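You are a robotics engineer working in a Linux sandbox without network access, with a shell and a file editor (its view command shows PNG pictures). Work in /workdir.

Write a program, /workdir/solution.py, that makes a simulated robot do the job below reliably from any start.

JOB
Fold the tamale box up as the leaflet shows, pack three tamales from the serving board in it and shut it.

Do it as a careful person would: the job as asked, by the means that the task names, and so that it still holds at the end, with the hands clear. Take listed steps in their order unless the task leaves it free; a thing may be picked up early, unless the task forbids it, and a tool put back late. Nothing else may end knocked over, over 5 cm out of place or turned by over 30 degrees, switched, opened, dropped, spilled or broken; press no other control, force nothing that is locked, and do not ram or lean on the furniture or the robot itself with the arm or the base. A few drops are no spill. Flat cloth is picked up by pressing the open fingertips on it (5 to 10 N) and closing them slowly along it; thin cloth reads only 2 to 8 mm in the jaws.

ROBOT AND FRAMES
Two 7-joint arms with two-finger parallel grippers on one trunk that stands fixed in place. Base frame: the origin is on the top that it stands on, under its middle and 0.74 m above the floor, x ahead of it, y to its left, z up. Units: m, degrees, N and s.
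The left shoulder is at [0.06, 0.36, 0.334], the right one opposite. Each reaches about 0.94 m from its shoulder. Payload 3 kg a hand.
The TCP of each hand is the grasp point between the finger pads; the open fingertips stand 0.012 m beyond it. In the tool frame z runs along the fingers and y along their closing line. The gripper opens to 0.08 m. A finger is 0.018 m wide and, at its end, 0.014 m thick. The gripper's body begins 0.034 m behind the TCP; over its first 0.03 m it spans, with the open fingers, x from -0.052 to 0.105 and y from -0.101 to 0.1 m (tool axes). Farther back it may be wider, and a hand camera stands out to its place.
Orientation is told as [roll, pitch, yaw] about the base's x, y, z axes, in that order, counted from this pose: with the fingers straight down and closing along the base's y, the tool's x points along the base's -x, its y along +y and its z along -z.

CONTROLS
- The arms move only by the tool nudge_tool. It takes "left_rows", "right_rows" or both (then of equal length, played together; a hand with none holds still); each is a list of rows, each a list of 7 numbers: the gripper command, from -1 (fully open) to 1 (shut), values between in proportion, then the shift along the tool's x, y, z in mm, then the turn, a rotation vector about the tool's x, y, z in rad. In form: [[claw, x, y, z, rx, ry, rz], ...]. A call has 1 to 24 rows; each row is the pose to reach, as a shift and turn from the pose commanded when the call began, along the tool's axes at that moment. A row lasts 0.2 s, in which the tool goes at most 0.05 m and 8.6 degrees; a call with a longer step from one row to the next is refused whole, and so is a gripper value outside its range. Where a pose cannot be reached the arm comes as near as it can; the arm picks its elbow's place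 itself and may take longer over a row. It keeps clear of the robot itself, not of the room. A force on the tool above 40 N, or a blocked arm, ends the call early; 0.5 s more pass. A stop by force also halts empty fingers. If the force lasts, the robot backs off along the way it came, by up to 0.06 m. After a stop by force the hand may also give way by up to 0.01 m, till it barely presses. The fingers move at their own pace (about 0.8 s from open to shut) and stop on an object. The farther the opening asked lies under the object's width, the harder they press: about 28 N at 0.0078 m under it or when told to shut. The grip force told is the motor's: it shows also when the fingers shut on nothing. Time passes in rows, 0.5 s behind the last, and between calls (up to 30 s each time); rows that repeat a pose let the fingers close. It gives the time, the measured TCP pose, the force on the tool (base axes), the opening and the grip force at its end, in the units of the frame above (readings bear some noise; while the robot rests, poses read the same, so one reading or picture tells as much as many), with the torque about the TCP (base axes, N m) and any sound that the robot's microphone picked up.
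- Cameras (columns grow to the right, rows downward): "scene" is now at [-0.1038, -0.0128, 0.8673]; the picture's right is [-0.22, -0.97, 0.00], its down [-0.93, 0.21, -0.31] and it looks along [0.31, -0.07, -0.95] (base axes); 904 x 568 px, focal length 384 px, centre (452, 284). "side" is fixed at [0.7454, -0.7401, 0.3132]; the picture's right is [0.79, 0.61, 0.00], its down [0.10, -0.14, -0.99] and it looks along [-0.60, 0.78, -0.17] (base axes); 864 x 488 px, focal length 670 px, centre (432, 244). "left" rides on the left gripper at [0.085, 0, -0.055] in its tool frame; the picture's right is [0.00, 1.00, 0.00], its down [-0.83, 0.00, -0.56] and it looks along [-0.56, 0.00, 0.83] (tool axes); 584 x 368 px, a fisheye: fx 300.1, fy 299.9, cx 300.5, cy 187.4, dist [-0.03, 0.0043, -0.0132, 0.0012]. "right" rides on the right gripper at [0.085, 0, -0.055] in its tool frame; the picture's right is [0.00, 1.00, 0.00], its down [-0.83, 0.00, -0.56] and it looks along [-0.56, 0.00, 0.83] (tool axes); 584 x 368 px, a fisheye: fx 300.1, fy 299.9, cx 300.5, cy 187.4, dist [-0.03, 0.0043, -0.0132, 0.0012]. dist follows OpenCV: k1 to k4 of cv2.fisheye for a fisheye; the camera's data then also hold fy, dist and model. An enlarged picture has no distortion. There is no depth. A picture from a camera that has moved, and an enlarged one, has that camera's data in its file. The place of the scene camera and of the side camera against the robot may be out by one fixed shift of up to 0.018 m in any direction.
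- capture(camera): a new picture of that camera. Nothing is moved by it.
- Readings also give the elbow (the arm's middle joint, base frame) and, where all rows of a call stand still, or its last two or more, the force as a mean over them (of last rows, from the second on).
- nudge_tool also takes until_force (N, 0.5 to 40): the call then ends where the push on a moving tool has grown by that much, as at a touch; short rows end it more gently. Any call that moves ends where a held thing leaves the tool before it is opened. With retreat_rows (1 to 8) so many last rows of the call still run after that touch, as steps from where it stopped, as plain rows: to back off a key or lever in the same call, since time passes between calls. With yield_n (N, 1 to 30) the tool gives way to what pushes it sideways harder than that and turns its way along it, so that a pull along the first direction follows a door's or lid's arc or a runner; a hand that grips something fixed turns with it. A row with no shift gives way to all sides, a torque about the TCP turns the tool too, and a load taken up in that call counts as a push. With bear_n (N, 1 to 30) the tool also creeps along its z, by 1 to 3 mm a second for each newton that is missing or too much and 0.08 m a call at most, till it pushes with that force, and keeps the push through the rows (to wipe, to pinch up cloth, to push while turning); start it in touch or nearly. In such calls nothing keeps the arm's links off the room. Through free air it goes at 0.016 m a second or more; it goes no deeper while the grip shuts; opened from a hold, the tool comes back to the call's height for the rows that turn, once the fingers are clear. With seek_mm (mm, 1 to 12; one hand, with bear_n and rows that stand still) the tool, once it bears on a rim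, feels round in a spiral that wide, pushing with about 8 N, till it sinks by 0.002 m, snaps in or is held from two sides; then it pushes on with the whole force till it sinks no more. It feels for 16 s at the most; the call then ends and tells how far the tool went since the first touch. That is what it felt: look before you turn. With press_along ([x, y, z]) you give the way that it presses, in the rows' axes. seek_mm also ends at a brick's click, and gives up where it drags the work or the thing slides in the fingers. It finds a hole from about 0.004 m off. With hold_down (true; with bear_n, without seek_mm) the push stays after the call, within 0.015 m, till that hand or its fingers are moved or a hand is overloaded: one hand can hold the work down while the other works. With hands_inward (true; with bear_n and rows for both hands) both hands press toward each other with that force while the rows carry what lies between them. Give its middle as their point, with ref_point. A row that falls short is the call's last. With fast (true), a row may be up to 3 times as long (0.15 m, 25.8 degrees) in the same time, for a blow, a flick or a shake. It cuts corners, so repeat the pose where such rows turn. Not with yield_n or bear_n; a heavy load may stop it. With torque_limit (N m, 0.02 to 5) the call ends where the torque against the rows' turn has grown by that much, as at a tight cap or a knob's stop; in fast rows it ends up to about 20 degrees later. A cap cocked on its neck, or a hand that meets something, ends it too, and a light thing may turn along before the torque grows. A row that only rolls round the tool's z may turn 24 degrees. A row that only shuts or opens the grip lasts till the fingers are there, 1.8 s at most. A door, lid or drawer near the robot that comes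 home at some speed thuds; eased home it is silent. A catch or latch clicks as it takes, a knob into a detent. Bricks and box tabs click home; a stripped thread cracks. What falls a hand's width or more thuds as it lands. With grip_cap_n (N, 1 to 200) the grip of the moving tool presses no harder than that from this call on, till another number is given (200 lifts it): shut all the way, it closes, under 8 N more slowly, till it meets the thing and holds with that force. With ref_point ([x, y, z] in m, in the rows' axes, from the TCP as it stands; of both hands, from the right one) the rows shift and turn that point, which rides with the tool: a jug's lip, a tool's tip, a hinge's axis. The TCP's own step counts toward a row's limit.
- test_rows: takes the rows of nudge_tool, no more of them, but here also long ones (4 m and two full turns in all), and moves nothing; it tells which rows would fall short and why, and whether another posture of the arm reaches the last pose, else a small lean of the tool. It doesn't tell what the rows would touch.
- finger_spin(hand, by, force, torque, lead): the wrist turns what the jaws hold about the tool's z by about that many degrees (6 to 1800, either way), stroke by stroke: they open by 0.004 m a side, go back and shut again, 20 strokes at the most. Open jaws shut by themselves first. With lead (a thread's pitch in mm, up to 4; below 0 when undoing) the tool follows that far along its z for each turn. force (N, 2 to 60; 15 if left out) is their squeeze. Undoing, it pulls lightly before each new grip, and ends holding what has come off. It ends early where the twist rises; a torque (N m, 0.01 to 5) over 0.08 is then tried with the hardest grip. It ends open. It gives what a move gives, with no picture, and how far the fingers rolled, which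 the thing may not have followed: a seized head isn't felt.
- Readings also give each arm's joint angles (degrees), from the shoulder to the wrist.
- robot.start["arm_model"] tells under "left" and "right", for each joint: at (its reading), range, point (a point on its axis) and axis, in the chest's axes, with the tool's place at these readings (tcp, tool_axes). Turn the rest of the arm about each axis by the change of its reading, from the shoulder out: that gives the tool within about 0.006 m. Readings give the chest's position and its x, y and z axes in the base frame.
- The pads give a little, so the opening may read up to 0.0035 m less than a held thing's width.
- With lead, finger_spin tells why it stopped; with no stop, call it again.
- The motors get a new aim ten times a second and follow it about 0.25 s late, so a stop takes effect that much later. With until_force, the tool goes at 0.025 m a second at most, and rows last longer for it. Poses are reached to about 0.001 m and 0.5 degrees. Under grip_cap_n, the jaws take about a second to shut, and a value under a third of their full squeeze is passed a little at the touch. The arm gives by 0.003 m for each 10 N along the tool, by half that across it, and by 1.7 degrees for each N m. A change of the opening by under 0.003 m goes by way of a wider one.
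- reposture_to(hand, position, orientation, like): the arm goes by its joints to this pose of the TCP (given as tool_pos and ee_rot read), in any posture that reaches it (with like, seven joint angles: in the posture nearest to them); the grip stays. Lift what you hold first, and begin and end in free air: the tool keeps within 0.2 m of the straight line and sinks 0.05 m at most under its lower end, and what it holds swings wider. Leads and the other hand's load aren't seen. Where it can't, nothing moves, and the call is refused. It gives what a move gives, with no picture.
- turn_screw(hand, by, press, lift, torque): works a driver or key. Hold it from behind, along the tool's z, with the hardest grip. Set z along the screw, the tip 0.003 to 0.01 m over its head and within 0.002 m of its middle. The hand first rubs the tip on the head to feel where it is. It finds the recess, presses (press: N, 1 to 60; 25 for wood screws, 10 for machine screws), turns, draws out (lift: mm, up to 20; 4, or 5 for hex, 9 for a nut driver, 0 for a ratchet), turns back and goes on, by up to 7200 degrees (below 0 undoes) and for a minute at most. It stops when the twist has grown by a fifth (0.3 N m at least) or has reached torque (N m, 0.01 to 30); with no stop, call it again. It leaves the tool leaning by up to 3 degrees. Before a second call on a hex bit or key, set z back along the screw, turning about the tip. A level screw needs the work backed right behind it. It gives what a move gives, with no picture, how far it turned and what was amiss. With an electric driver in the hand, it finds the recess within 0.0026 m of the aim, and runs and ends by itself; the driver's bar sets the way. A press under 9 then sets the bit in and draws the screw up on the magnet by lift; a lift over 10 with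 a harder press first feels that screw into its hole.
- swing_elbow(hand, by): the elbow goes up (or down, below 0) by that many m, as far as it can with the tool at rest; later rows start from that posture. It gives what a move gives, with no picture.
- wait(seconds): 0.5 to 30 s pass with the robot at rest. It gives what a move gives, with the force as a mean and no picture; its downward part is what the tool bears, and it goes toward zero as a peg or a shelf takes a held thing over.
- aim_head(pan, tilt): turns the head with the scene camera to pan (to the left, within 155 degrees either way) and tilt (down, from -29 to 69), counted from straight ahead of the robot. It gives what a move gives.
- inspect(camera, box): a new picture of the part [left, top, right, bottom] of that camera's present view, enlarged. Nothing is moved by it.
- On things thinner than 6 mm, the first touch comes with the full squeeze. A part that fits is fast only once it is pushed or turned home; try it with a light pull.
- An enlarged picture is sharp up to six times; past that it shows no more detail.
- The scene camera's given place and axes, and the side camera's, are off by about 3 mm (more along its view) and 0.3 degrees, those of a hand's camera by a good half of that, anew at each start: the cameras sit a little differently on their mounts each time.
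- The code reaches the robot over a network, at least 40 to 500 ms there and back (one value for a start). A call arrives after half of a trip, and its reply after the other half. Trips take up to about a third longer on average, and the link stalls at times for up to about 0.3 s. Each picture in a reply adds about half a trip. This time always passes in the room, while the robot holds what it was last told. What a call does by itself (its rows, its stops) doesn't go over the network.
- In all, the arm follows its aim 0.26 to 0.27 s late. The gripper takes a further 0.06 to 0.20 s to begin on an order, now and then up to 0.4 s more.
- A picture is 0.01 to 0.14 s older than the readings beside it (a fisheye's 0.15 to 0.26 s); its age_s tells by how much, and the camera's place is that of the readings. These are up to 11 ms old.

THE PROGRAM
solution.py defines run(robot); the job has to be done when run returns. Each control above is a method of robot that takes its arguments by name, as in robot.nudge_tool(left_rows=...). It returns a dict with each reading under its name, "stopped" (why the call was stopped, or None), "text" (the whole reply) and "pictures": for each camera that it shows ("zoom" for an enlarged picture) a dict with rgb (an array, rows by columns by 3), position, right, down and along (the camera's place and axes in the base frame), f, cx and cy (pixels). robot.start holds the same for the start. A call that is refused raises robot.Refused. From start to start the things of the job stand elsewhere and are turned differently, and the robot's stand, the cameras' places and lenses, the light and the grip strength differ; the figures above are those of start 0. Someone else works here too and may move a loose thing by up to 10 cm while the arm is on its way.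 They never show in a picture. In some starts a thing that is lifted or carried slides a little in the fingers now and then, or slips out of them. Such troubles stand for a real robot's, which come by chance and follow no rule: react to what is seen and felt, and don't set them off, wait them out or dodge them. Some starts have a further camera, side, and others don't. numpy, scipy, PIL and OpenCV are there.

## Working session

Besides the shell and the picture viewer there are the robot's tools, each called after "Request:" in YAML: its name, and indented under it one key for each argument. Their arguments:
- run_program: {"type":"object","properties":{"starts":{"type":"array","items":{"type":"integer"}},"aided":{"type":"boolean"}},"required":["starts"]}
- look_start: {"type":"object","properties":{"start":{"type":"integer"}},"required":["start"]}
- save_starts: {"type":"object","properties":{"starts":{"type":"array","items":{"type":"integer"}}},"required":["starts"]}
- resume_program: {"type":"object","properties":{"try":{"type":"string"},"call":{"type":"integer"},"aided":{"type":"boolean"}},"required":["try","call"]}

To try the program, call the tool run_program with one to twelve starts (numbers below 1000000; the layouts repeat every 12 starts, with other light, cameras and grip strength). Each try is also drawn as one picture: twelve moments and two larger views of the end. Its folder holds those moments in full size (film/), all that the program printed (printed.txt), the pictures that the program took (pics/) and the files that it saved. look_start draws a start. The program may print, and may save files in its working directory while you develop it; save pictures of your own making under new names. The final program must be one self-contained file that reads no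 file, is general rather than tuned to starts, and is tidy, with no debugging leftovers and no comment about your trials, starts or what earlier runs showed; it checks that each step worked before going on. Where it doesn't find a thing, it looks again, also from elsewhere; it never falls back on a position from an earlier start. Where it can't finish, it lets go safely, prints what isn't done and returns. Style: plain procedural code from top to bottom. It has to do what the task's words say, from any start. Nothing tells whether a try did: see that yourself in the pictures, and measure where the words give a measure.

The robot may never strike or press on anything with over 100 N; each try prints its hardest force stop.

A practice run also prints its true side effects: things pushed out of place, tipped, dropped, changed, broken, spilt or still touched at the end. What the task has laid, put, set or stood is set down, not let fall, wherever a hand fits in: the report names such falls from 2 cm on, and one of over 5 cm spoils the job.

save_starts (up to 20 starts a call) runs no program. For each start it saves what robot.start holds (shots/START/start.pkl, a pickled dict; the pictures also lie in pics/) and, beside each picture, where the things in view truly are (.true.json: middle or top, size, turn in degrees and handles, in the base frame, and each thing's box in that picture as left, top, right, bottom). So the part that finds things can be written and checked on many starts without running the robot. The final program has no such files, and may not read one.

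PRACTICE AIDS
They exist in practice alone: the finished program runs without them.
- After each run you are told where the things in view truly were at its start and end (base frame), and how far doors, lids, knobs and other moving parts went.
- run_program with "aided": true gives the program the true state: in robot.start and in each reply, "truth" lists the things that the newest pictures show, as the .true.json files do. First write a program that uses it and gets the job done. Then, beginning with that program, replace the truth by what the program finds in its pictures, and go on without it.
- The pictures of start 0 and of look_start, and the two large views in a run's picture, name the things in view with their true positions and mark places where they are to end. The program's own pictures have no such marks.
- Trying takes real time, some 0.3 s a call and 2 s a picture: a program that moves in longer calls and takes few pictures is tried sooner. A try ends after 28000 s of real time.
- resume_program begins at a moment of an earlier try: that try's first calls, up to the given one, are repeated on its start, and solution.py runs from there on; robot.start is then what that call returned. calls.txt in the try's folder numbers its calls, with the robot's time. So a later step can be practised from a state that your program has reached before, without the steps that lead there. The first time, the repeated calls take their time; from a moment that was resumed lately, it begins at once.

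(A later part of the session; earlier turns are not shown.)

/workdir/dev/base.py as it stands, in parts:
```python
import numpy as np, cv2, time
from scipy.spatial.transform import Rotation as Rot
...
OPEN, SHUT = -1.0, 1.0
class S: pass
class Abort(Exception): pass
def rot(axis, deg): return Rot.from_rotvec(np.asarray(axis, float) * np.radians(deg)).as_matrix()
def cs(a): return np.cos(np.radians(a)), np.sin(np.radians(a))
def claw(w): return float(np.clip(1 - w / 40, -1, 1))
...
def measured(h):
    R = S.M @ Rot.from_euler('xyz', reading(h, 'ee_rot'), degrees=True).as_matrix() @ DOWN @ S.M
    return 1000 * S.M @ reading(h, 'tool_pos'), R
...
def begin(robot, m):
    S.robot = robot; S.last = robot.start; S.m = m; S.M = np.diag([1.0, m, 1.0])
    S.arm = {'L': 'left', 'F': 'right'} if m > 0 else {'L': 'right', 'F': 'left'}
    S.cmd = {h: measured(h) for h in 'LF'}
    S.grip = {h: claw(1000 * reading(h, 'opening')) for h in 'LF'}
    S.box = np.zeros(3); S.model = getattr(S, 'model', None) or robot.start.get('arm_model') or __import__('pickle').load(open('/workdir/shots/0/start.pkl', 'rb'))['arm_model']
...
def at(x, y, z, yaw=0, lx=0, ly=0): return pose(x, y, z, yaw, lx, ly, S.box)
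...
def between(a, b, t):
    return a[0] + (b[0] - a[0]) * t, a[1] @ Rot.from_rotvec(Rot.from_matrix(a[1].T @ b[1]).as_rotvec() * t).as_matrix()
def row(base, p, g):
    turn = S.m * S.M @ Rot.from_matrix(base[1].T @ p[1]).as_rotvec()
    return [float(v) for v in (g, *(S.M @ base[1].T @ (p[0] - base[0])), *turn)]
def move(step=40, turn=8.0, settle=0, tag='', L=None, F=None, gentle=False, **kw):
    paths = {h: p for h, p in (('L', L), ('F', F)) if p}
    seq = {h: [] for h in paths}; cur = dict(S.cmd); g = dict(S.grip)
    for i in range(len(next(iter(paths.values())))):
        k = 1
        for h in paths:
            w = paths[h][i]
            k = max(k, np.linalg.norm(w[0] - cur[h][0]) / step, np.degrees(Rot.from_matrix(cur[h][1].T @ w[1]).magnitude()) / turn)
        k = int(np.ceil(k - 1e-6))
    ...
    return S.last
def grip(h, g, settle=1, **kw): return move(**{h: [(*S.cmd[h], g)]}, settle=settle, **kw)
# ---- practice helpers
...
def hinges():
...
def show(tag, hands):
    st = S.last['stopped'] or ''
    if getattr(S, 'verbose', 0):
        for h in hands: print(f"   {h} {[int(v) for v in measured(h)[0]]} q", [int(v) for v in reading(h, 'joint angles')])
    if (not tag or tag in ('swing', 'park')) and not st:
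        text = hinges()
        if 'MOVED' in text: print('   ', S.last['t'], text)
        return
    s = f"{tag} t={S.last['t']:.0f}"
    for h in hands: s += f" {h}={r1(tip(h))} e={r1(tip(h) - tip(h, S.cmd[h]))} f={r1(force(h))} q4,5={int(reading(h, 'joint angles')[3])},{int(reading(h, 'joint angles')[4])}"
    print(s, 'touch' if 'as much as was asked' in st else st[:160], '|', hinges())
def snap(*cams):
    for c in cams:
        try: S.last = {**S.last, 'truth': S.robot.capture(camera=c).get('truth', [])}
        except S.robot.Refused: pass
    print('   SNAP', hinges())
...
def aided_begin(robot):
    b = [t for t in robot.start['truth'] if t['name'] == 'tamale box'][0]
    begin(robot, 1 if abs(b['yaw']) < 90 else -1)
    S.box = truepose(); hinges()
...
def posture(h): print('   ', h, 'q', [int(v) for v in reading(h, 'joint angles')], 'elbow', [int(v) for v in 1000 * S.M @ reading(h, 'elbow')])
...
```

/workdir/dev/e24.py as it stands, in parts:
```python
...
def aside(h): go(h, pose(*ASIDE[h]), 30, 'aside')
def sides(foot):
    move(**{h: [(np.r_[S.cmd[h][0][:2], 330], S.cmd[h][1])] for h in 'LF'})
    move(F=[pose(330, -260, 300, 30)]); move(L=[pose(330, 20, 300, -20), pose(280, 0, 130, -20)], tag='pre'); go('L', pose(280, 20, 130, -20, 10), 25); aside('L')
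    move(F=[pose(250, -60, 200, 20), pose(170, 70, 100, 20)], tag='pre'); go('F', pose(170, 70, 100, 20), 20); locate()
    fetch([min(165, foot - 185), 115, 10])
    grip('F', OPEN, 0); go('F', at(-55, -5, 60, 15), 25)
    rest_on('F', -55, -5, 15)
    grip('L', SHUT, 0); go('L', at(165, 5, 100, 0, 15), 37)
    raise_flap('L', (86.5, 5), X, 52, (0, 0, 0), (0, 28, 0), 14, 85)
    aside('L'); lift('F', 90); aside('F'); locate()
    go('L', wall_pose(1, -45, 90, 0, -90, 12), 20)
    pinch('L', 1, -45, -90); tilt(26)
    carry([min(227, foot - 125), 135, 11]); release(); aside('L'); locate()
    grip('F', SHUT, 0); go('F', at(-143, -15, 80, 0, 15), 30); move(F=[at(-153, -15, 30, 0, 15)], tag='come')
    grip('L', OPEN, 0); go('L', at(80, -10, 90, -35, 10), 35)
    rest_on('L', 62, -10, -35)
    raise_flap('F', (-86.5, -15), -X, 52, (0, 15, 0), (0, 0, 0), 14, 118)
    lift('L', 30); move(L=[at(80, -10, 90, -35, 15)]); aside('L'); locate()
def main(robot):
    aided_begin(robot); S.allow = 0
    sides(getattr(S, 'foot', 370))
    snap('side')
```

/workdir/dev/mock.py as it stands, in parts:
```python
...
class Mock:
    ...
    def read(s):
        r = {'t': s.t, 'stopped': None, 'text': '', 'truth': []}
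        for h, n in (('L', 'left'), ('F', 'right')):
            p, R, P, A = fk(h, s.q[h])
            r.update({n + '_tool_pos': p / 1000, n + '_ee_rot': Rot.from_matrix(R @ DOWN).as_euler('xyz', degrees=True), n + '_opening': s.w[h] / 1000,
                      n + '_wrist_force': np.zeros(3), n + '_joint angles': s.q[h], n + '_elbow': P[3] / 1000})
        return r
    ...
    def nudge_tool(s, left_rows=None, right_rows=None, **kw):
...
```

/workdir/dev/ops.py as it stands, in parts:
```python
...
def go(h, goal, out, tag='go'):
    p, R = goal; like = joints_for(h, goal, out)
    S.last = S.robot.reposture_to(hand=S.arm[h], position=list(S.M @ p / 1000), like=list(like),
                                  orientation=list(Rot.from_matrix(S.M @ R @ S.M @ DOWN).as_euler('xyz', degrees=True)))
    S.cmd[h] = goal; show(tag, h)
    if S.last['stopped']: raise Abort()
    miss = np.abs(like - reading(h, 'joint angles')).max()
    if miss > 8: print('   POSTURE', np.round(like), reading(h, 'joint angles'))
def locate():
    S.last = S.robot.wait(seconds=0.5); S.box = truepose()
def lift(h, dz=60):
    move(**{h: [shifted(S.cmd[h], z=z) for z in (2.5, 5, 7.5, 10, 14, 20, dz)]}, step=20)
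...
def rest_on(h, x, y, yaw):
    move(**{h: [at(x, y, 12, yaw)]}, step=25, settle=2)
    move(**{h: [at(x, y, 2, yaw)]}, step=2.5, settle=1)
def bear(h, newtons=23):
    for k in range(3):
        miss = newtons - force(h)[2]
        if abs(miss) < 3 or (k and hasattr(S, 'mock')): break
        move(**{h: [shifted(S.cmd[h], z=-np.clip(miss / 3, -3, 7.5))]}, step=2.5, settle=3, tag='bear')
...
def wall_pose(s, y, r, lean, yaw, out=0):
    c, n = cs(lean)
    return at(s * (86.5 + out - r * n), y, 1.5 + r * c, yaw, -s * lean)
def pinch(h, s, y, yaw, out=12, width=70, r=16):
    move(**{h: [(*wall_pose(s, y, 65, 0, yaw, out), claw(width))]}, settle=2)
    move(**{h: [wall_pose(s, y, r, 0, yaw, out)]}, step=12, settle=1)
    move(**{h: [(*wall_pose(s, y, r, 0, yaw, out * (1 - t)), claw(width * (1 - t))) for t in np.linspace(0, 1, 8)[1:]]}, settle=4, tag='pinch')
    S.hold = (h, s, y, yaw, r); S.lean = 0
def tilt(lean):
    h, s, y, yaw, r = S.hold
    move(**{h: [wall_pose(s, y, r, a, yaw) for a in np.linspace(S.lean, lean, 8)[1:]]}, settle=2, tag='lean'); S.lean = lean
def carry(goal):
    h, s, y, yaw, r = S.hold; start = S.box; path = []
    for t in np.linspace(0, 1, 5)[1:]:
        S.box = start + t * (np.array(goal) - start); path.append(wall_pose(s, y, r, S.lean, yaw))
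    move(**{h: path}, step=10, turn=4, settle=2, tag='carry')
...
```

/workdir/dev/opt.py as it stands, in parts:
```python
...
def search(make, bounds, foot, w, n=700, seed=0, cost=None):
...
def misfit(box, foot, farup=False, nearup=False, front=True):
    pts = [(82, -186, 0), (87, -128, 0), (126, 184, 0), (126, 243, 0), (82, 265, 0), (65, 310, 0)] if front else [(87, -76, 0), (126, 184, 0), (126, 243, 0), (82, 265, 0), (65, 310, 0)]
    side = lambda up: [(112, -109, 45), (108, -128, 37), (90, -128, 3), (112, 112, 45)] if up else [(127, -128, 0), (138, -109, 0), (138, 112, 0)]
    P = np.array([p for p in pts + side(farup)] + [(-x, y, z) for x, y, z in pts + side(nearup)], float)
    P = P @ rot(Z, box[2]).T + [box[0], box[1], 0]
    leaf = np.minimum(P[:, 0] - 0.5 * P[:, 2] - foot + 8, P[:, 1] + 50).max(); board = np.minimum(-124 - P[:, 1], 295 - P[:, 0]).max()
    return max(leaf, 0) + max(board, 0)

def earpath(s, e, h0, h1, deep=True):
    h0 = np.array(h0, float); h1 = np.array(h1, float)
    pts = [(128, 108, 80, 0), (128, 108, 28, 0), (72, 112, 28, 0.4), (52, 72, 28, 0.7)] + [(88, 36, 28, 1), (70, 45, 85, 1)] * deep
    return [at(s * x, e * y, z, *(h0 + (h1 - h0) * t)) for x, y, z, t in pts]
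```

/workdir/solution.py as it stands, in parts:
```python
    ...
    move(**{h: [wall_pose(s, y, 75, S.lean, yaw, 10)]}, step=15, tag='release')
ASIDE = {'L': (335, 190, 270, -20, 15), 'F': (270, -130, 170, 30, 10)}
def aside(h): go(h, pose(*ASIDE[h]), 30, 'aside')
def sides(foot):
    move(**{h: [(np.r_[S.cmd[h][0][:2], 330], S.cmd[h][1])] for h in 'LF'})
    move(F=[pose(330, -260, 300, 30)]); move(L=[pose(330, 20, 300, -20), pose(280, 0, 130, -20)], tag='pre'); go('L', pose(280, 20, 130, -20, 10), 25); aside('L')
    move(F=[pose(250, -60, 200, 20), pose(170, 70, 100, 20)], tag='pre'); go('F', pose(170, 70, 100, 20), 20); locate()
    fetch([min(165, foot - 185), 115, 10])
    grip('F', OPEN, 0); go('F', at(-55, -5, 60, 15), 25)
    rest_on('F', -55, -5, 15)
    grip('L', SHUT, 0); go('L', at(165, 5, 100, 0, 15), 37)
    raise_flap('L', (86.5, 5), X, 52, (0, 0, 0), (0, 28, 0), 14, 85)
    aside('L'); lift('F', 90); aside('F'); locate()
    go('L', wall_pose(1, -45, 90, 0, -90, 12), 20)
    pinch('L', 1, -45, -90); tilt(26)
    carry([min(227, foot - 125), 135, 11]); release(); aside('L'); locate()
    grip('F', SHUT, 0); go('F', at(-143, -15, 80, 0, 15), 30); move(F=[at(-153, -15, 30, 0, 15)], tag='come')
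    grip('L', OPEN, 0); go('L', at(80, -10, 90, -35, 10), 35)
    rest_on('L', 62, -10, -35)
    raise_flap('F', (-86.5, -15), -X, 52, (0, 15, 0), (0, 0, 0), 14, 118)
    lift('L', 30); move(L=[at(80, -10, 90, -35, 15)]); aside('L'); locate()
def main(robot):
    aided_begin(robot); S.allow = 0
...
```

```bash
cd /workdir; export OMP_NUM_THREADS=1; cat > /tmp/o2.py <<'E'
import sys; sys.path.insert(0,'/workdir/dev')
exec(open('/workdir/dev/opt.py').read())
foot=float(sys.argv[1])
def make(v):
    S.box=np.array([v['cx'],v['cy'],v['yaw']])
    F=(v['sF'],[at(v['hx'],v['hy'],3,v['hyaw'])])
    return [{'F':F,'L':(v['sN'],earpath(-1,1,(v['a0'],v['lx0'],v['ly']),(v['a1'],v['lx1'],v['ly'])))},
            {'F':F,'L':(v['sB'],earpath(1,1,(v['b0'],v['bx0'],v['by']),(v['b1'],v['bx1'],v['by'])))}]
B=dict(cx=(foot-190,foot-105),cy=(60,130),yaw=(-10,40),sF=(10,50),hx=(-30,30),hy=(-150,-90),hyaw=(30,130),sN=(0,45),a0=(-130,0),lx0=(0,25),ly=(-22,5),a1=(-130,0),lx1=(0,25),sB=(10,45),b0=(-130,0),bx0=(-15,20),by=(-20,10),b1=(-130,0),bx1=(-15,20))
search(make,B,foot,{'F':80,'L':0},n=800,cost=lambda v:2*misfit([v['cx'],v['cy'],v['yaw']],foot,True,True))
E
cat > /tmp/o3.py <<'E'
import sys; sys.path.insert(0,'/workdir/dev')
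exec(open('/workdir/dev/opt.py').read())
foot=float(sys.argv[1])
def make(v):
    S.box=np.array([v['cx'],v['cy'],v['yaw']])
    L=(v['sL'],[wall_pose(1,50,30,v['lean'],-90)])
    return [{'L':L,'F':(v['sN'],earpath(-1,-1,(v['a0'],v['lx0'],v['ly']),(v['a1'],v['lx1'],v['ly'])))},
            {'L':L,'F':(v['sB'],earpath(1,-1,(v['b0'],v['bx0'],v['by']),(v['b1'],v['bx1'],v['by'])))}]
B=dict(cx=(foot-200,foot-105),cy=(60,170),yaw=(-20,40),sL=(10,50),lean=(-10,10),sN=(0,45),a0=(0,130),lx0=(-5,25),ly=(-20,15),a1=(0,130),lx1=(-10,25),sB=(0,45),b0=(0,130),bx0=(-20,10),by=(-20,10),b1=(0,130),bx1=(-20,10))
search(make,B,foot,{'F':0,'L':3},n=800,cost=lambda v:2*misfit([v['cx'],v['cy'],v['yaw']],foot,True,True))
E
(timeout 550 python3 /tmp/o2.py 350 > /tmp/a.txt & timeout 550 python3 /tmp/o3.py 350 > /tmp/b.txt; wait); cat /tmp/a.txt /tmp/b.txt
```

```text
foot 350.0 score -13 {'cx': 220, 'cy': 66, 'yaw': 3, 'sF': 13, 'hx': 29, 'hy': -150, 'hyaw': 124, 'sN': 37, 'a0': -118, 'lx0': 25, 'ly': -22, 'a1': -128, 'lx1': 0, 'sB': 39, 'b0': -6, 'bx0': -10, 'by': -9, 'b1': -67, 'bx1': -14}
    {'L': [-42, 36, 90, 171, -34, 51, -29], 'F': [8, 25, 31, 155, -75, 13, -16]} arms=41(l7/l7) Lself=39(strip/l2) Llim=3(j4)
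    {'L': [-63, 39, 87, 161, -82, 52, 93], 'F': [8, 25, 31, 155, -75, 13, -16]} Lself=31(strip/l2) Lleaf=14(hand) Llim=10(j4)
foot 350.0 score -20 {'cx': 181, 'cy': 110, 'yaw': 6, 'sL': 20, 'lean': -10, 'sN': 17, 'a0': 32, 'lx0': 25, 'ly': -11, 'a1': 12, 'lx1': 19, 'sB': 31, 'b0': 109, 'bx0': -19, 'by': -19, 'b1': 98, 'bx1': -20}
    {'L': [-39, 23, 59, 166, -54, 19, -11], 'F': [-4, 17, 85, 164, 46, 14, 1]} arms=46(hand/hand) Lself=38(strip/l2) Lleaf=11(hand) Llim=8(j4) Fpole=30(hand/) Flim=10(j4)
    {'L': [-39, 23, 59, 166, -54, 19, -11], 'F': [-22, 35, 63, 146, -118, 23, 27]} arms=28(hand/hand) Lself=38(strip/l2) Lleaf=11(hand) Llim=8(j4)
```

```bash
cd /workdir; export OMP_NUM_THREADS=1; cat > /tmp/o4.py <<'E'
import sys; sys.path.insert(0,'/workdir/dev')
exec(open('/workdir/dev/opt.py').read())
foot=float(sys.argv[1]); full=int(sys.argv[2])
def P(x,y,z,w,lx,ly,yaw=0):
    p,R=at(x,y,z,yaw,lx,ly); return p-R[:,1]*(w/2+7),R
def make(v):
    S.box=np.array([v['cx'],v['cy'],v['yaw']]); x=v['xr']
    L=(v['sL'],[wall_pose(1,55,v['r'],0,-90)])
    path=[P(x,-200,1,0,0,0),P(x,-160,78,0,v['lx']/2,v['ly']/3),P(x,-85,95,0,v['lx'],v['ly']),P(x,-45,80,30,v['lx'],v['ly']),P(x,-33,55,40,v['lx'],v['ly'])]+[P(x,-42,25,40,v['lx'],v['ly']/2),P(x,-58,20,10,v['lx'],0)]*full
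    return [{'L':L,'F':(v['sF'],path)}]
B=dict(cx=(foot-210,foot-140),cy=(85,170),yaw=(-20,30),sL=(10,50),r=(16,36),sF=(0,45),xr=(-64,47),lx=(-20,5),ly=(-28,0))
search(make,B,foot,{'F':20,'L':3},n=700,cost=lambda v:2*misfit([v['cx'],v['cy'],v['yaw']],foot,True,True)+2*max(0,-122-(v['cy']+v['xr']*cs(v['yaw'])[1]-216*cs(v['yaw'])[0])))
E
(timeout 550 python3 /tmp/o4.py 350 1 > /tmp/a.txt & timeout 550 python3 /tmp/o4.py 350 0 > /tmp/b.txt; wait); cat /tmp/a.txt /tmp/b.txt
cat > /tmp/o3.py <<'E'
import sys; sys.path.insert(0,'/workdir/dev')
exec(open('/workdir/dev/opt.py').read())
foot=float(sys.argv[1]); s=int(sys.argv[2])
def make(v):
    S.box=np.array([v['cx'],v['cy'],v['yaw']])
    L=(v['sL'],[wall_pose(1,55,30,v['lean'],-90)])
    return [{'L':L,'F':(v['sN'],earpath(s,-1,(v['a0'],v['lx0'],v['ly']),(v['a1'],v['lx1'],v['ly']),False)+[at(s*58,-55,28,v['a1'],v['lx1'],v['ly'])])}]
B=dict(cx=(foot-200,foot-105),cy=(60,170),yaw=(-20,40),sL=(10,50),lean=(-10,15),sN=(0,45),a0=(-20,130),lx0=(-20,25),ly=(-20,15),a1=(-20,130),lx1=(-20,25))
search(make,B,foot,{'F':0,'L':3},n=700,cost=lambda v:2*misfit([v['cx'],v['cy'],v['yaw']],foot,True,True)+abs(v['a0']-v['a1'])/15+abs(v['lx0']-v['lx1'])/10)
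E
(timeout 250 python3 /tmp/o3.py 350 -1 > /tmp/a.txt & timeout 250 python3 /tmp/o3.py 350 1 > /tmp/b.txt; wait); cat /tmp/a.txt /tmp/b.txt
```

```text
foot 350.0 score -7 {'cx': 210, 'cy': 113, 'yaw': 17, 'sL': 17, 'r': 20, 'sF': 1, 'xr': -59, 'lx': -14, 'ly': -5}
    {'L': [-33, 21, 48, 165, -87, 16, 27], 'F': [60, 17, -1, 169, -2, -6, 44]} arms=51(hand/hand) Lself=40(strip/l2) Lleaf=17(hand) Llim=9(j4) Flim=5(j4)
foot 350.0 score -6 {'cx': 208, 'cy': 123, 'yaw': 17, 'sL': 20, 'r': 16, 'sF': 1, 'xr': -57, 'lx': -16, 'ly': -4}
    {'L': [-39, 24, 52, 165, -93, 19, 30], 'F': [60, 18, -1, 167, -2, -5, 44]} arms=50(hand/hand) Lself=38(strip/l2) Lleaf=18(hand) Llim=9(j4) Flim=6(j4)
foot 350.0 score -2 {'cx': 220, 'cy': 76, 'yaw': 12, 'sL': 43, 'lean': 7, 'sN': 20, 'a0': 91, 'lx0': 25, 'ly': -1, 'a1': 91, 'lx1': -4}
    {'L': [-49, 43, 71, 162, -97, 43, 33], 'F': [-24, 20, 87, 164, 1, 30, -40]} Llim=12(j4) Flim=10(j4)
foot 350.0 score 7 {'cx': 156, 'cy': 74, 'yaw': -6, 'sL': 48, 'lean': -10, 'sN': 41, 'a0': 88, 'lx0': 7, 'ly': -20, 'a1': 87, 'lx1': -18}
    {'L': [-44, 49, 69, 158, -76, 44, 0], 'F': [-43, 43, 69, 158, -87, 19, 24]} 
```

```bash
cd /workdir; export OMP_NUM_THREADS=1; cat >> dev/ops.py <<'E'
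def ear_pose(s, e, off, angle, hand, z=28, radius=38):
    c, n = cs(angle)
    return at(s * (86.5 + off - radius * n), e * (71 + radius * c), z, *hand)
def fold_ear(h, s, e, off, hand0, hand1, out, final=110):
    hand = lambda a: np.array(hand0) + (np.array(hand1) - hand0) * np.clip(a / 90, 0, 1)
    start = lambda z: at(s * (114 + 1.7 * off), e * 106, z, *hand0)
    go(h, start(90), out); move(**{h: [(*start(28), SHUT)]}, step=15, tag='ear')
    move(**{h: [ear_pose(s, e, off, a, hand(a)) for a in np.arange(0, 61, 15)]}, step=7, tag='ear60')
    move(**{h: [ear_pose(s, e, off, a, hand(a)) for a in np.linspace(75, final, 5)]}, step=7, settle=2, tag='earmax')
    move(**{h: [ear_pose(s, e, off, a, hand1) for a in np.linspace(final, 20, 5)[1:]] + [ear_pose(s, e, off, 20, hand1, 90)]}, step=14, tag='earoff')
def resume(robot, m, grips):
    begin(robot, m); S.grip = grips; locate(); hinges()
E
python3 - <<'E'
s=open('dev/e24.py').read()
s=s.replace("grip('L', OPEN, 0); go('L', at(80, -10, 90, -35, 10), 35)","grip('L', claw(44), 0); go('L', at(70, -10, 90, -35, 10), 35)").replace("rest_on('L', 62, -10, -35)","rest_on('L', 52, -10, -35)")
s=s[:s.index('def main')]
open('dev/s1.py','w').write(s)
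E
cat > dev/e27.py <<'E'
def fronts(foot):
    aside('F')
    grip('L', OPEN, 0); go('L', wall_pose(1, 52, 90, 5, -90, 8), 30)
    pinch('L', 1, 52, -90, out=8, width=60, r=22); tilt(7)
    carry([foot - 130, 80, 12])
    fold_ear('F', -1, -1, 13, (90, 20, 0), (90, 0, 0), 20)
    go('F', at(-20, -130, 110, 90, -10, -10), 30)
    carry([foot - 194, 78, -5]); tilt(-8)
    fold_ear('F', 1, -1, 4, (88, 0, -20), (88, -15, -20), 40)
    go('F', at(-20, -130, 110, 60, -10, -10), 30)
    tilt(0); carry([foot - 142, 118, 17])
def main(robot):
    aided_begin(robot); S.allow = 0; foot = getattr(S, 'foot', 370)
    sides(foot); fronts(foot)
    snap('side')
E
cat dev/s1.py dev/e27.py > dev/x.py; python3 dev/mock.py x 370 | cut -c1-200; cat dev/base.py dev/ops.py dev/x.py > solution.py
```

```text
   wander [-18.  23. -51.]
push     t=59 L[305,145,13] q[-24,31,45,156,-86,22,113] !! arms=41(hand/hand) Llim=6(j7)
arc      t=64 L[283,141,54] q[-45,32,67,161,-53,29,83] !! arms=41(hand/hand)
up       t=72 L[264,138,42] q[-46,43,64,158,-46,37,75] !! arms=41(hand/hand)
back     t=76 L[300,144,89] q[-59,22,85,165,-53,25,87] !! arms=44(hand/l7)
   wander [  7.  -3. -72.]
push     t=138 F[92,93,14] q[27,42,46,137,-41,25,95] !! arms=37(l7/l7)
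arc      t=143 F[114,98,54] q[25,33,49,140,-41,28,97] !! arms=37(l7/l7)
drop     t=146 F[84,92,19] q[27,41,46,138,-40,25,95] !! arms=45(l7/l7)
up       t=152 F[151,105,41] q[33,31,39,137,-49,26,103] !! arms=26(hand/hand)
back     t=156 F[97,95,90] q[15,32,61,141,-30,32,89] !! arms=32(hand/hand)
         t=159 L[310,141,102] q[-61,34,85,159,-42,39,41] !! arms=45(wrist/l7)
   wander [ 36.  15. -17.]
go       t=172 L[301,202,103] q[-86,30,100,171,-75,33,6] !! Lself=-3(strip/l2) Llim=3(j4)
         t=174 L[310,204,79] q[-72,27,84,167,-72,28,1] !! Lself=13(strip/l2)
         t=176 L[310,204,35] q[-51,31,60,162,-88,26,13] !! Lself=17(strip/l2) Lleaf=5(hand)
pinch    t=179 L[302,203,35] q[-51,30,61,163,-88,26,15] !! Lleaf=6(hand)
   wander [-32. -21. -42.]
go       t=204 F[246,-54,122] q[-50,30,90,163,-85,25,15] !! Fself=31(strip/l2)
go       t=214 F[287,-42,101] q[-43,41,72,156,-94,21,30] !! Fself=31(strip/l2)
go       t=229 F[143,-52,122] q[-44,31,104,169,-85,34,82] !! Fself=4(strip/l2) Flim=5(j4)
```

```bash
cd /workdir; export OMP_NUM_THREADS=1; cat >> dev/ops.py <<'E'
def drag(h, goal):
    bear(h, 8); start = S.box.copy(); p, R = S.cmd[h]; p = rot(Z, -start[2]) @ (p - [*start[:2], 0]); path = []
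    for t in np.linspace(0, 1, 5)[1:]:
        S.box = start + t * (np.array(goal) - start); path.append((rot(Z, S.box[2]) @ p + [*S.box[:2], 0], rot(Z, S.box[2] - start[2]) @ R))
    move(**{h: path}, step=4.5, turn=3, settle=2, tag='drag')
E
python3 - <<'E'
s=open('dev/s1.py').read()
s=s.replace("claw(44)","claw(36)").replace("at(70, -10, 90, -35, 10)","at(70, -10, 90, -30, 10)").replace("rest_on('L', 52, -10, -35)","rest_on('L', 58, -10, -30)").replace("(0, 15, 0), (0, 0, 0), 14, 118","(0, 15, 0), (0, -4, 0), 14, 118")
s=s.replace("    lift('L', 30); move(L=[at(80, -10, 90, -35, 15)]); aside('L'); locate()\n","    aside('F'); drag('L', [foot - 160, 75, 5]); lift('L', 95); locate()\n")
open('dev/s1.py','w').write(s)
s=open('dev/e27.py').read()
s=s.replace("    aside('F')\n","").replace("    go('F', at(-20, -130, 110, 90, -10, -10), 30)\n","    go('F', at(20, -100, 110, 90, -10, -5), 20)\n").replace("    go('F', at(-20, -130, 110, 60, -10, -10), 30)\n","    go('F', at(40, -100, 110, 60, -10, -5), 15)\n")
open('dev/e27.py','w').write(s)
E
cat dev/s1.py dev/e27.py > dev/x.py; python3 dev/mock.py x 370 | cut -c1-200 | tail -n +7; cat dev/base.py dev/ops.py dev/x.py > solution.py
```

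```text
push     t=138 F[92,93,14] q[27,42,46,137,-41,25,95] !! arms=43(l7/l7)
arc      t=143 F[114,98,53] q[27,32,47,140,-43,27,99] !! arms=43(l7/l7)
up       t=152 F[150,105,41] q[38,29,35,138,-54,25,108] !! arms=33(hand/hand)
back     t=156 F[97,94,90] q[16,31,60,141,-29,32,89] !! arms=37(hand/hand)
aside    t=160 F[272,-130,182] q[-86,36,123,164,-30,49,37] !! arms=32(l7/l7)
         t=169 L[269,70,99] q[-42,27,83,159,-59,31,70] !! arms=43(hand/hand)
         t=170 L[269,70,99] q[-42,27,83,159,-59,31,70] !! arms=43(hand/hand)
go       t=174 L[291,134,103] q[-64,30,93,165,-73,34,11] !! arms=43(hand/hand) Lself=26(strip/l2)
```

```bash
cd /workdir; export OMP_NUM_THREADS=1; sed -i "s/wall_pose(1, 52, 90, 5, -90, 8), 30)/wall_pose(1, 52, 85, 5, -90, 8), 20)/" dev/e27.py; sed -i "s/'F': (270, -130, 170, 30, 10)/'F': (280, -150, 170, 30, 10)/; s/    aside('F'); drag/    go('F', at(-140, -70, 110, 10, 15), 25); aside('F'); drag/" dev/s1.py; cat dev/s1.py dev/e27.py > dev/x.py; python3 dev/mock.py x 370 | cut -c1-200 | tail -n +11; cat dev/base.py dev/ops.py dev/x.py > solution.py
```

```text
go       t=160 F[106,40,122] q[-7,25,80,152,-22,33,72] !! Fpole=36(hand/)
aside    t=164 F[282,-150,182] q[-92,36,124,165,-30,50,33] !! Fpole=36(hand/)
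go       t=178 L[291,134,98] q[-63,20,93,166,-66,25,7] !! Lself=29(strip/l2)
```

Request:
run_program:
  starts: [7]
  aided: true

```text
start 7: the program ran to its end; ended at 150 s after 67 calls; force stops 1, the hardest at 40 N; side effects: tamale box is still touched; picture: runs/044_start7/film.png
truly, at the start (base frame, m): tamale box middle [0.139, -0.133, 0.002], turned 174.0 degrees; tamale middle [0.146, 0.195, 0.022], turned -180.0 degrees; tamale box inside top [0.139, -0.135, 0.003], turned 174.0 degrees; tamale middle [0.228, 0.195, 0.022], turned -175.0 degrees; tamale middle [0.064, 0.195, 0.022], turned 175.0 degrees; box leaflet middle [0.466, -0.182, 0.133], turned -87.0 degrees; door lever middle [0.772, 0.612, 0.281], turned to -0.0 degrees (shut 0.0, open 40.0); tamale box left front ear middle [0.261, -0.045, 0.002], turned to -0.0 degrees (shut 90.0, open 0.0); serving board middle [0.146, 0.195, 0.006], turned -90.0 degrees; tamale box left side middle [0.252, -0.144, 0.002], turned to -0.0 degrees (shut 90.0, open 0.0)
truly, at the end (base frame, m): tamale box middle [0.211, -0.132, 0.002], turned 172.0 degrees; tamale middle [0.146, 0.195, 0.022], turned -180.0 degrees; tamale box inside top [0.21, -0.134, 0.003], turned 172.0 degrees; tamale middle [0.228, 0.195, 0.022], turned -175.0 degrees; tamale middle [0.064, 0.195, 0.022], turned 175.0 degrees; tamale box left side middle [0.308, -0.147, 0.025], turned to 62.8 degrees (shut 90.0, open 0.0); tamale box left front ear middle [0.323, -0.048, 0.025], turned to 0.0 degrees (shut 90.0, open 0.0); tamale box front wall middle [0.225, -0.033, 0.002], turned to 0.0 degrees (shut 90.0, open 0.0); tamale box left back ear middle [0.294, -0.246, 0.025], turned to 0.1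 degrees (shut 90.0, open 0.0); tamale box back wall middle [0.196, -0.232, 0.002], turned to 0.0 degrees (shut 90.0, open 0.0); tamale box wall top middle [0.23, -0.003, 0.002], turned to 0.4 degrees (shut 90.0, open 0.0); tamale box right side middle [0.112, -0.118, 0.024], turned to 59.4 degrees (shut 90.0, open 0.0); tamale box inner wall middle [0.234, 0.026, 0.002], turned to -0.0 degrees (shut 90.0, open 0.0); tamale box right front ear middle [0.126, -0.019, 0.024], turned to 0.1 degrees (shut 90.0, open 0.0); tamale box right back ear middle [0.097, -0.217, 0.024], turned to 0.2 degrees (shut 90.0, open 0.0); box leaflet middle [0.466, -0.182, 0.133], turned -87.0 degrees
truly, parts that move: door lever turns from 0 (shut) to 40 (open) degrees: -0 at the start, -0 to -0 on the way, -0 at the end; tamale box left front ear turns from 90 (shut) to 0 (open) degrees: -0 at the start, -0 to -0 on the way, 0 at the end; tamale box left side turns from 90 (shut) to 0 (open) degrees: -0 at the start, -0 to 116.1 on the way, 62.8 at the end; tamale box inner wall turns from 90 (shut) to 0 (open) degrees: -0 at the start, -0 to -0 on the way, -0 at the end; tamale box wall top turns from 90 (shut) to 0 (open) degrees: -0 at the start, -0 to 0.4 on the way, 0.4 at the end; tamale box front wall turns from 90 (shut) to 0 (open) degrees: -0 at the start, -0 to 0.3 on the way, 0 at the end; tamale box right front ear turns from 90 (shut) to 0 (open) degrees: -0 at the start, -0 to 0.2 on the way, 0.1 at the end; tamale box left back ear turns from 90 (shut) to 0 (open) degrees: 0 at the start, 0 to 0.1 on the way, 0.1 at the end
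11.0]
release t=92 L=[63.7 -46.3 69.3] e=[0.1 -1.3 0.4] f=[-0.3 -0.4 1.3] q4,5=160,-88  | Fs=64 box=[211.0 134.0 9.0]
aside t=96 L=[116.2 33.7 270.0] e=[-0.3 0.4 -0.0] f=[-0.5 -0.2 0.7] q4,5=152,-20  | Fs=64 box=[211.0 134.0 9.0]
go t=103 F=[-143.1 -14.9 79.6] e=[-0.1 0.1 -0.4] f=[-0.4 -0.4 0.2] q4,5=141,-28  | Fs=64 box=[211.0 134.0 9.0]
come t=104 F=[-151.7 -13.7 29.0] e=[1.3 1.3 -1.0] f=[0.7 0.6 0.0] q4,5=139,-34  | Fs=64 box=[211.0 134.0 9.0]
go t=107 L=[69.9 -10.4 89.9] e=[-0.1 -0.4 -0.1] f=[0.1 -0.8 0.6] q4,5=163,-51  | Fs=64 box=[211.0 134.0 9.0]
land t=116 F=[-153.8 -14.2 2.5] e=[-0.6 0.8 0.0] f=[-0.3 -1.3 3.5] q4,5=138,-37  | Fs=63 box=[210.0 134.0 9.0]
bear t=118 L=[58.3 -10.7 3.0] e=[0.3 -0.7 7.2] f=[1.0 5.3 27.2] q4,5=158,-97  | Fs=63 box=[210.0 134.0 9.0]
bear t=119 L=[58.3 -10.8 3.1] e=[0.3 -0.8 5.9] f=[1.0 3.7 20.9] q4,5=158,-97  | Fs=63 box=[210.0 134.0 9.0]
push t=123 F=[-148.4 -15.8 2.6] e=[-4.9 -0.8 -0.4] f=[-11.2 -0.7 5.3] q4,5=138,-37  | Fs=63 box=[211.0 134.0 9.0]
push t=124 F=[-147.5 -16.3 2.8] e=[-5.2 -1.3 -0.2] f=[-13.0 -0.1 2.0] q4,5=138,-36  | Fs=63 box=[212.0 134.0 9.0]
arc t=129 F=[-122.6 -14.5 46.8] e=[-4.2 0.5 4.5] f=[-12.3 -0.9 12.5] q4,5=140,-38  | Fs=63 Ns=57 box=[213.0 134.0 8.0]
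drop t=132 F=[-150.5 -14.6 7.1] e=[0.7 0.4 -0.4] f=[0.5 0.4 0.0] q4,5=138,-37  | Fs=63 Ns=25 box=[212.0 134.0 9.0]
up t=137 F=[-82.0 -14.7 27.8] e=[-1.9 0.3 -1.2] f=[-4.2 -0.1 1.1] q4,5=138,-50  | Fs=63 Ns=118 box=[212.0 134.0 9.0]
back t=141 F=[-137.5 -15.3 77.7] e=[0.3 -0.3 -0.6] f=[-0.4 0.5 -0.3] q4,5=141,-26  | Fs=63 Ns=60 box=[212.0 134.0 9.0]
go t=142 F=[-140.5 -70.2 110.0] e=[-0.5 -0.2 0.0] f=[-0.3 -0.6 -0.3] q4,5=152,-19  | Fs=63 Ns=60 box=[212.0 134.0 9.0]
aside t=146 F=[23.6 -291.7 170.1] e=[0.0 -0.4 0.1] f=[0.5 0.5 -0.3] q4,5=165,-32  | Fs=63 Ns=60 box=[212.0 134.0 9.0]
bear t=147 L=[59.3 -11.4 3.3] e=[1.5 -1.4 3.1] f=[2.3 -0.4 13.2] q4,5=158,-97  | Fs=63 Ns=60 box=[212.0 134.0 9.0]
bear t=148 L=[58.9 -10.1 3.3] e=[1.1 -0.1 1.4] f=[1.4 -1.9 6.8] q4,5=158,-97  | Fs=63 Ns=59 box=[211.0 135.0 9.0]
drag t=150 L=[64.1 47.8 3.2] e=[6.3 57.8 1.3] f=[-0.3 1.4 1.3] q4,5=158,-97 stopped in row 3 (right hand): the force on the tool passed its limit at 40 N (the readings are from after the stop); the commanded pose is now the measured one | Fs=63 Ns=59 box=[211.0 132.0 8.0]
    L q [-41, 50, 62, 158, -97, 43, 88] elbow [308, 478, 506]
    F q [-90, 37, 122, 165, -32, 50, 34] elbow [128, -519, 612]
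   SNAP Fs=63 Ns=59 box=[211.0 132.0 8.0]
ABORTED
```

```bash
cd /workdir; export OMP_NUM_THREADS=1; python3 - <<'E'
s=open('dev/base.py').read()
i=s.index('def move('); j=s.index('def grip(')
s=s[:i]+'''def steps(paths, step, turn):
    """The paths cut into rows: a list of {hand: (place, axes, claw)}."""
    rows = []; now = {h: (*S.cmd[h], S.grip[h]) for h in paths}
    for goals in zip(*paths.values()):
        goals = {h: (*goal, now[h][2])[:3] for h, goal in zip(paths, goals)}
        count = max(max(np.linalg.norm(goals[h][0] - now[h][0]) / step, np.degrees(Rot.from_matrix(now[h][1].T @ goals[h][1]).magnitude()) / turn) for h in paths)
        count = max(1, int(np.ceil(count - 1e-6)))
        rows += [{h: (*between(now[h], goals[h], (k + 1) / count), goals[h][2]) for h in paths} for k in range(count)]
        now = goals
    return rows
def play(rows, tag, **kw):
    """Returns the rows that are left after a stop."""
    done = 0
    for part in np.array_split(np.arange(len(rows)), -(-len(rows) // 24)):
        S.last = S.robot.nudge_tool(**{S.arm[h] + '_rows': [row(S.cmd[h], rows[i][h][:2], rows[i][h][2]) for i in part] for h in rows[0]}, **kw)
        short = [k for k in S.last if 'out of reach' in k]
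        if short: print('   SHORT', tag, [(k[:5], S.last[k][:150]) for k in short])
        if S.last['stopped'] or short:
            k = re.search(r'row (\\d+)', S.last['stopped'] or '')
            left = rows[part[0] + max(0, min(int(k.group(1)), len(part)) - 3):] if k else rows[part[-1]:]
            for h in 'LF' if S.last['stopped'] else rows[0]: S.cmd[h] = measured(h)
            for h in rows[0]: S.grip[h] = left[0][h][2]
            return left
        for h, (p, R, g) in rows[part[-1]].items(): S.cmd[h], S.grip[h] = (p, R), g
    return []
def move(step=40, turn=8.0, settle=0, tag='', L=None, F=None, gentle=False, **kw):
    paths = {h: p for h, p in (('L', L), ('F', F)) if p}; aims = {h: (*S.cmd[h], S.grip[h]) for h in 'LF'}
    rows = steps(paths, step, turn); rows += rows[-1:] * settle
    for k in range(4):
        rows = play(rows, tag, **kw)
        if not rows or gentle or 'until_force' in kw: break
        if step > 10 or k == 3 or 'passed its limit' not in (S.last['stopped'] or ''):
            show(tag, paths); posture('L'); posture('F'); S.fails = getattr(S, 'fails', 0) + 1
            if S.fails > getattr(S, 'allow', 0): raise Abort()
            return S.last
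        print('   STOP', tag, S.last['stopped'][8:100], len(rows))
        rows = [{**aims, **r} for r in rows]; rows = steps({h: [rows[0][h]] for h in 'LF'}, 2, 2) + rows
    if 'bear_n' in kw:
        for h in paths: S.cmd[h] = measured(h)
    show(tag, paths)
    return S.last
'''+s[j:]
s=s.replace("import numpy as np, cv2, time","import numpy as np, cv2, time, re").replace("""'touch' if 'as much as was asked' in st else st[:160]""","""'touch' if 'as much as was asked' in st else st[8:90]""")
open('dev/base.py','w').write(s)
E
cat > dev/e28.py <<'E'
def main(robot):
    resume(robot, -1, {'L': claw(36), 'F': SHUT}); foot = 370
    drag('L', [foot - 160, 75, 5]); lift('L', 95); locate()
    fronts(foot); snap('side')
E
python3 dev/mock.py x 370 | cut -c1-200 | tail -n 1; cat dev/base.py dev/ops.py dev/x.py dev/e28.py > solution.py; tail -3 runs/044_start7/calls.txt
```

```text
go       t=178 L[291,134,98] q[-63,20,93,166,-66,25,7] !! Lself=29(strip/l2)
65 148.5 s nudge_tool
66 149.8 s nudge_tool
67 149.9 s capture
```

Request:
resume_program:
  try: "044_start7"
  call: 66
  aided: true

```text
start 7: the program ran to its end; ended at 158 s after 7 calls; force stops 5, the hardest at 40 N; side effects: tamale box is still touched; picture: runs/045_start7/film.png
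truly, at the start (base frame, m): tamale box middle [0.139, -0.133, 0.002], turned 174.0 degrees; tamale middle [0.146, 0.195, 0.022], turned -180.0 degrees; tamale box inside top [0.139, -0.135, 0.003], turned 174.0 degrees; tamale middle [0.228, 0.195, 0.022], turned -175.0 degrees; tamale middle [0.064, 0.195, 0.022], turned 175.0 degrees; box leaflet middle [0.466, -0.182, 0.133], turned -87.0 degrees; door lever middle [0.772, 0.612, 0.281], turned to -0.0 degrees (shut 0.0, open 40.0); tamale box left front ear middle [0.261, -0.045, 0.002], turned to -0.0 degrees (shut 90.0, open 0.0); serving board middle [0.146, 0.195, 0.006], turned -90.0 degrees; tamale box left side middle [0.252, -0.144, 0.002], turned to -0.0 degrees (shut 90.0, open 0.0)
truly, at the end (base frame, m): tamale box middle [0.21, -0.12, 0.002], turned 172.0 degrees; tamale middle [0.146, 0.195, 0.022], turned -180.0 degrees; tamale box inside top [0.21, -0.122, 0.003], turned 172.0 degrees; tamale middle [0.228, 0.195, 0.022], turned -175.0 degrees; tamale middle [0.064, 0.195, 0.022], turned 175.0 degrees; tamale box left side middle [0.308, -0.133, 0.025], turned to 62.8 degrees (shut 90.0, open 0.0); tamale box left front ear middle [0.321, -0.034, 0.025], turned to 0.0 degrees (shut 90.0, open 0.0); tamale box front wall middle [0.224, -0.02, 0.002], turned to 0.1 degrees (shut 90.0, open 0.0); tamale box wall top middle [0.228, 0.009, 0.002], turned to 0.4 degrees (shut 90.0, open 0.0); tamale box left back ear middle [0.295, -0.232, 0.025], turned to 0.0 degrees (shut 90.0, open 0.0); tamale box back wall middle [0.197, -0.22, 0.002], turned to 0.0 degrees (shut 90.0, open 0.0); tamale box inner wall middle [0.232, 0.039, 0.002], turned to -0.0 degrees (shut 90.0, open 0.0); tamale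 box right side middle [0.111, -0.107, 0.024], turned to 59.3 degrees (shut 90.0, open 0.0); tamale box right front ear middle [0.125, -0.008, 0.024], turned to 0.1 degrees (shut 90.0, open 0.0); tamale box right back ear middle [0.098, -0.206, 0.024], turned to 0.0 degrees (shut 90.0, open 0.0); box leaflet middle [0.466, -0.182, 0.133], turned -87.0 degrees
truly, parts that move: door lever turns from 0 (shut) to 40 (open) degrees: -0 at the start, -0 to -0 on the way, -0 at the end; tamale box left front ear turns from 90 (shut) to 0 (open) degrees: -0 at the start, -0 to -0 on the way, 0 at the end; tamale box left side turns from 90 (shut) to 0 (open) degrees: -0 at the start, -0 to 115.3 on the way, 62.8 at the end; tamale box inner wall turns from 90 (shut) to 0 (open) degrees: -0 at the start, -0 to -0 on the way, -0 at the end; tamale box wall top turns from 90 (shut) to 0 (open) degrees: -0 at the start, -0 to 0.5 on the way, 0.4 at the end; tamale box front wall turns from 90 (shut) to 0 (open) degrees: -0 at the start, -0 to 0.2 on the way, 0.1 at the end; tamale box right front ear turns from 90 (shut) to 0 (open) degrees: -0 at the start, -0 to 0.2 on the way, 0.1 at the end; tamale box left back ear turns from 90 (shut) to 0 (open) degrees: 0 at the start, 0 to 0 on the way, 0 at the end
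bear t=151 L=[58.8 -12.7 3.1] e=[0.1 -0.1 2.5] f=[0.3 1.8 9.9] q4,5=157,-97  | Fs=63 Ns=60 box=[210.0 132.0 9.0]
   STOP drag in row 3 (right hand): the force on the tool passed its limit at 40 N (the readings are from 18
   STOP drag in row 8 (right hand): the force on the tool passed its limit at 40 N (the readings are from 15
   STOP drag in row 7 (right hand): the force on the tool passed its limit at 40 N (the readings are from 13
drag t=158 L=[62.6 22.9 3.0] e=[0.0 0.0 0.0] f=[0.6 1.3 2.7] q4,5=155,-94 in row 6 (right hand): the force on the tool passed its limit at 40 N (the reading | Fs=63 Ns=59 box=[210.0 120.0 8.0]
    L q [-36, 51, 63, 155, -94, 44, 88] elbow [321, 459, 500]
    F q [-90, 37, 122, 165, -32, 50, 34] elbow [126, -519, 610]
   SNAP Fs=63 Ns=59 box=[210.0 120.0 8.0]
ABORTED
```

```bash
cd /workdir; export OMP_NUM_THREADS=1; python3 - <<'E'
s=open('dev/ops.py').read()
s=s.replace("    bear(h, 8); start = S.box.copy()","    bear(h, 4); start = S.box.copy()").replace("settle=2, tag='drag')","settle=2, tag='drag', bear_n=3)")
open('dev/ops.py','w').write(s)
E
cat dev/base.py dev/ops.py dev/x.py dev/e28.py > solution.py
```

```text
(no output)
```

Request:
resume_program:
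  try: "044_start7"
  call: 66
  aided: true

```text
start 7: the program crashed; ended at 162 s after 8 calls; force stops 2, the hardest at 40 N; side effects: none; picture: runs/046_start7/film.png
truly, at the start (base frame, m): tamale box middle [0.139, -0.133, 0.002], turned 174.0 degrees; tamale middle [0.146, 0.195, 0.022], turned -180.0 degrees; tamale box inside top [0.139, -0.135, 0.003], turned 174.0 degrees; tamale middle [0.228, 0.195, 0.022], turned -175.0 degrees; tamale middle [0.064, 0.195, 0.022], turned 175.0 degrees; box leaflet middle [0.466, -0.182, 0.133], turned -87.0 degrees; door lever middle [0.772, 0.612, 0.281], turned to -0.0 degrees (shut 0.0, open 40.0); tamale box left front ear middle [0.261, -0.045, 0.002], turned to -0.0 degrees (shut 90.0, open 0.0); serving board middle [0.146, 0.195, 0.006], turned -90.0 degrees; tamale box left side middle [0.252, -0.144, 0.002], turned to -0.0 degrees (shut 90.0, open 0.0)
truly, at the end (base frame, m): tamale box middle [0.21, -0.122, 0.002], turned 172.0 degrees; tamale middle [0.146, 0.195, 0.022], turned -180.0 degrees; tamale box inside top [0.21, -0.123, 0.003], turned 172.0 degrees; tamale middle [0.228, 0.195, 0.022], turned -175.0 degrees; tamale middle [0.064, 0.195, 0.022], turned 175.0 degrees; tamale box left front ear middle [0.322, -0.036, 0.025], turned to 0.0 degrees (shut 90.0, open 0.0); tamale box left side middle [0.308, -0.135, 0.025], turned to 62.8 degrees (shut 90.0, open 0.0); tamale box front wall middle [0.224, -0.022, 0.002], turned to -0.0 degrees (shut 90.0, open 0.0); tamale box wall top middle [0.228, 0.008, 0.002], turned to 0.4 degrees (shut 90.0, open 0.0); tamale box inner wall middle [0.232, 0.037, 0.002], turned to -0.0 degrees (shut 90.0, open 0.0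); tamale box right front ear middle [0.125, -0.009, 0.024], turned to 0.1 degrees (shut 90.0, open 0.0); tamale box right side middle [0.111, -0.108, 0.024], turned to 59.4 degrees (shut 90.0, open 0.0); tamale box left back ear middle [0.295, -0.234, 0.025], turned to 0.0 degrees (shut 90.0, open 0.0); tamale box back wall middle [0.197, -0.222, 0.002], turned to 0.0 degrees (shut 90.0, open 0.0); serving board middle [0.146, 0.195, 0.006], turned -90.0 degrees; box leaflet middle [0.466, -0.182, 0.133], turned -87.0 degrees
truly, parts that move: door lever turns from 0 (shut) to 40 (open) degrees: -0 at the start, -0 to -0 on the way, -0 at the end; tamale box left front ear turns from 90 (shut) to 0 (open) degrees: -0 at the start, -0 to -0 on the way, 0 at the end; tamale box left side turns from 90 (shut) to 0 (open) degrees: -0 at the start, -0 to 62.8 on the way, 62.8 at the end; tamale box front wall turns from 90 (shut) to 0 (open) degrees: 0.1 at the start, 0 to 0.1 on the way, -0 at the end; tamale box left back ear turns from 90 (shut) to 0 (open) degrees: 0 at the start, 0 to 0 on the way, 0 at the end; tamale box back wall turns from 90 (shut) to 0 (open) degrees: 0 at the start, 0 to 0 on the way, 0 at the end; tamale box wall top turns from 90 (shut) to 0 (open) degrees: 0.4 at the start, 0.4 to 0.4 on the way, 0.4 at the end; tamale box inner wall turns from 90 (shut) to 0 (open) degrees: -0 at the start, -0 to -0 on the way, -0 at the end
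bear t=151 L=[58.8 -12.7 3.2] e=[0.1 -0.1 1.3] f=[-0.0 0.3 3.3] q4,5=157,-96  | Fs=63 Ns=60 box=[210.0 132.0 9.0]
   STOP drag in row 15 (right hand): the force on the tool passed its limit at 40 N (the readings are fro 6
drag t=157 L=[58.5 -12.6 3.3] e=[0.0 0.0 0.0] f=[0.1 0.9 1.9] q4,5=150,-92  | Fs=63 Ns=59 box=[210.0 122.0 8.0]
Traceback (most recent call last):
  File "solution.py", line 136, in run
    try: main(robot)
         ~~~~^^^^^^^
  File "solution.py", line 303, in main
    fronts(foot); snap('side')
    ~~~~~~^^^^^^
  File "solution.py", line 287, in fronts
    grip('L', OPEN, 0); go('L', wall_pose(1, 52, 85, 5, -90, 8), 20)
                        ~~^^^^^^^^^^^^^^^^^^^^^^^^^^^^^^^^^^^^^^^^^^
  File "solution.py", line 159, in go
    S.last = S.robot.reposture_to(hand=S.arm[h], position=list(S.M @ p / 1000), like=list(like),
             ~~~~~~~~~~~~~~~~~~~~^^^^^^^^^^^^^^^^^^^^^^^^^^^^^^^^^^^^^^^^^^^^^^^^^^^^^^^^^^^^^^^
Refused: it found no way there; nothing moved
```

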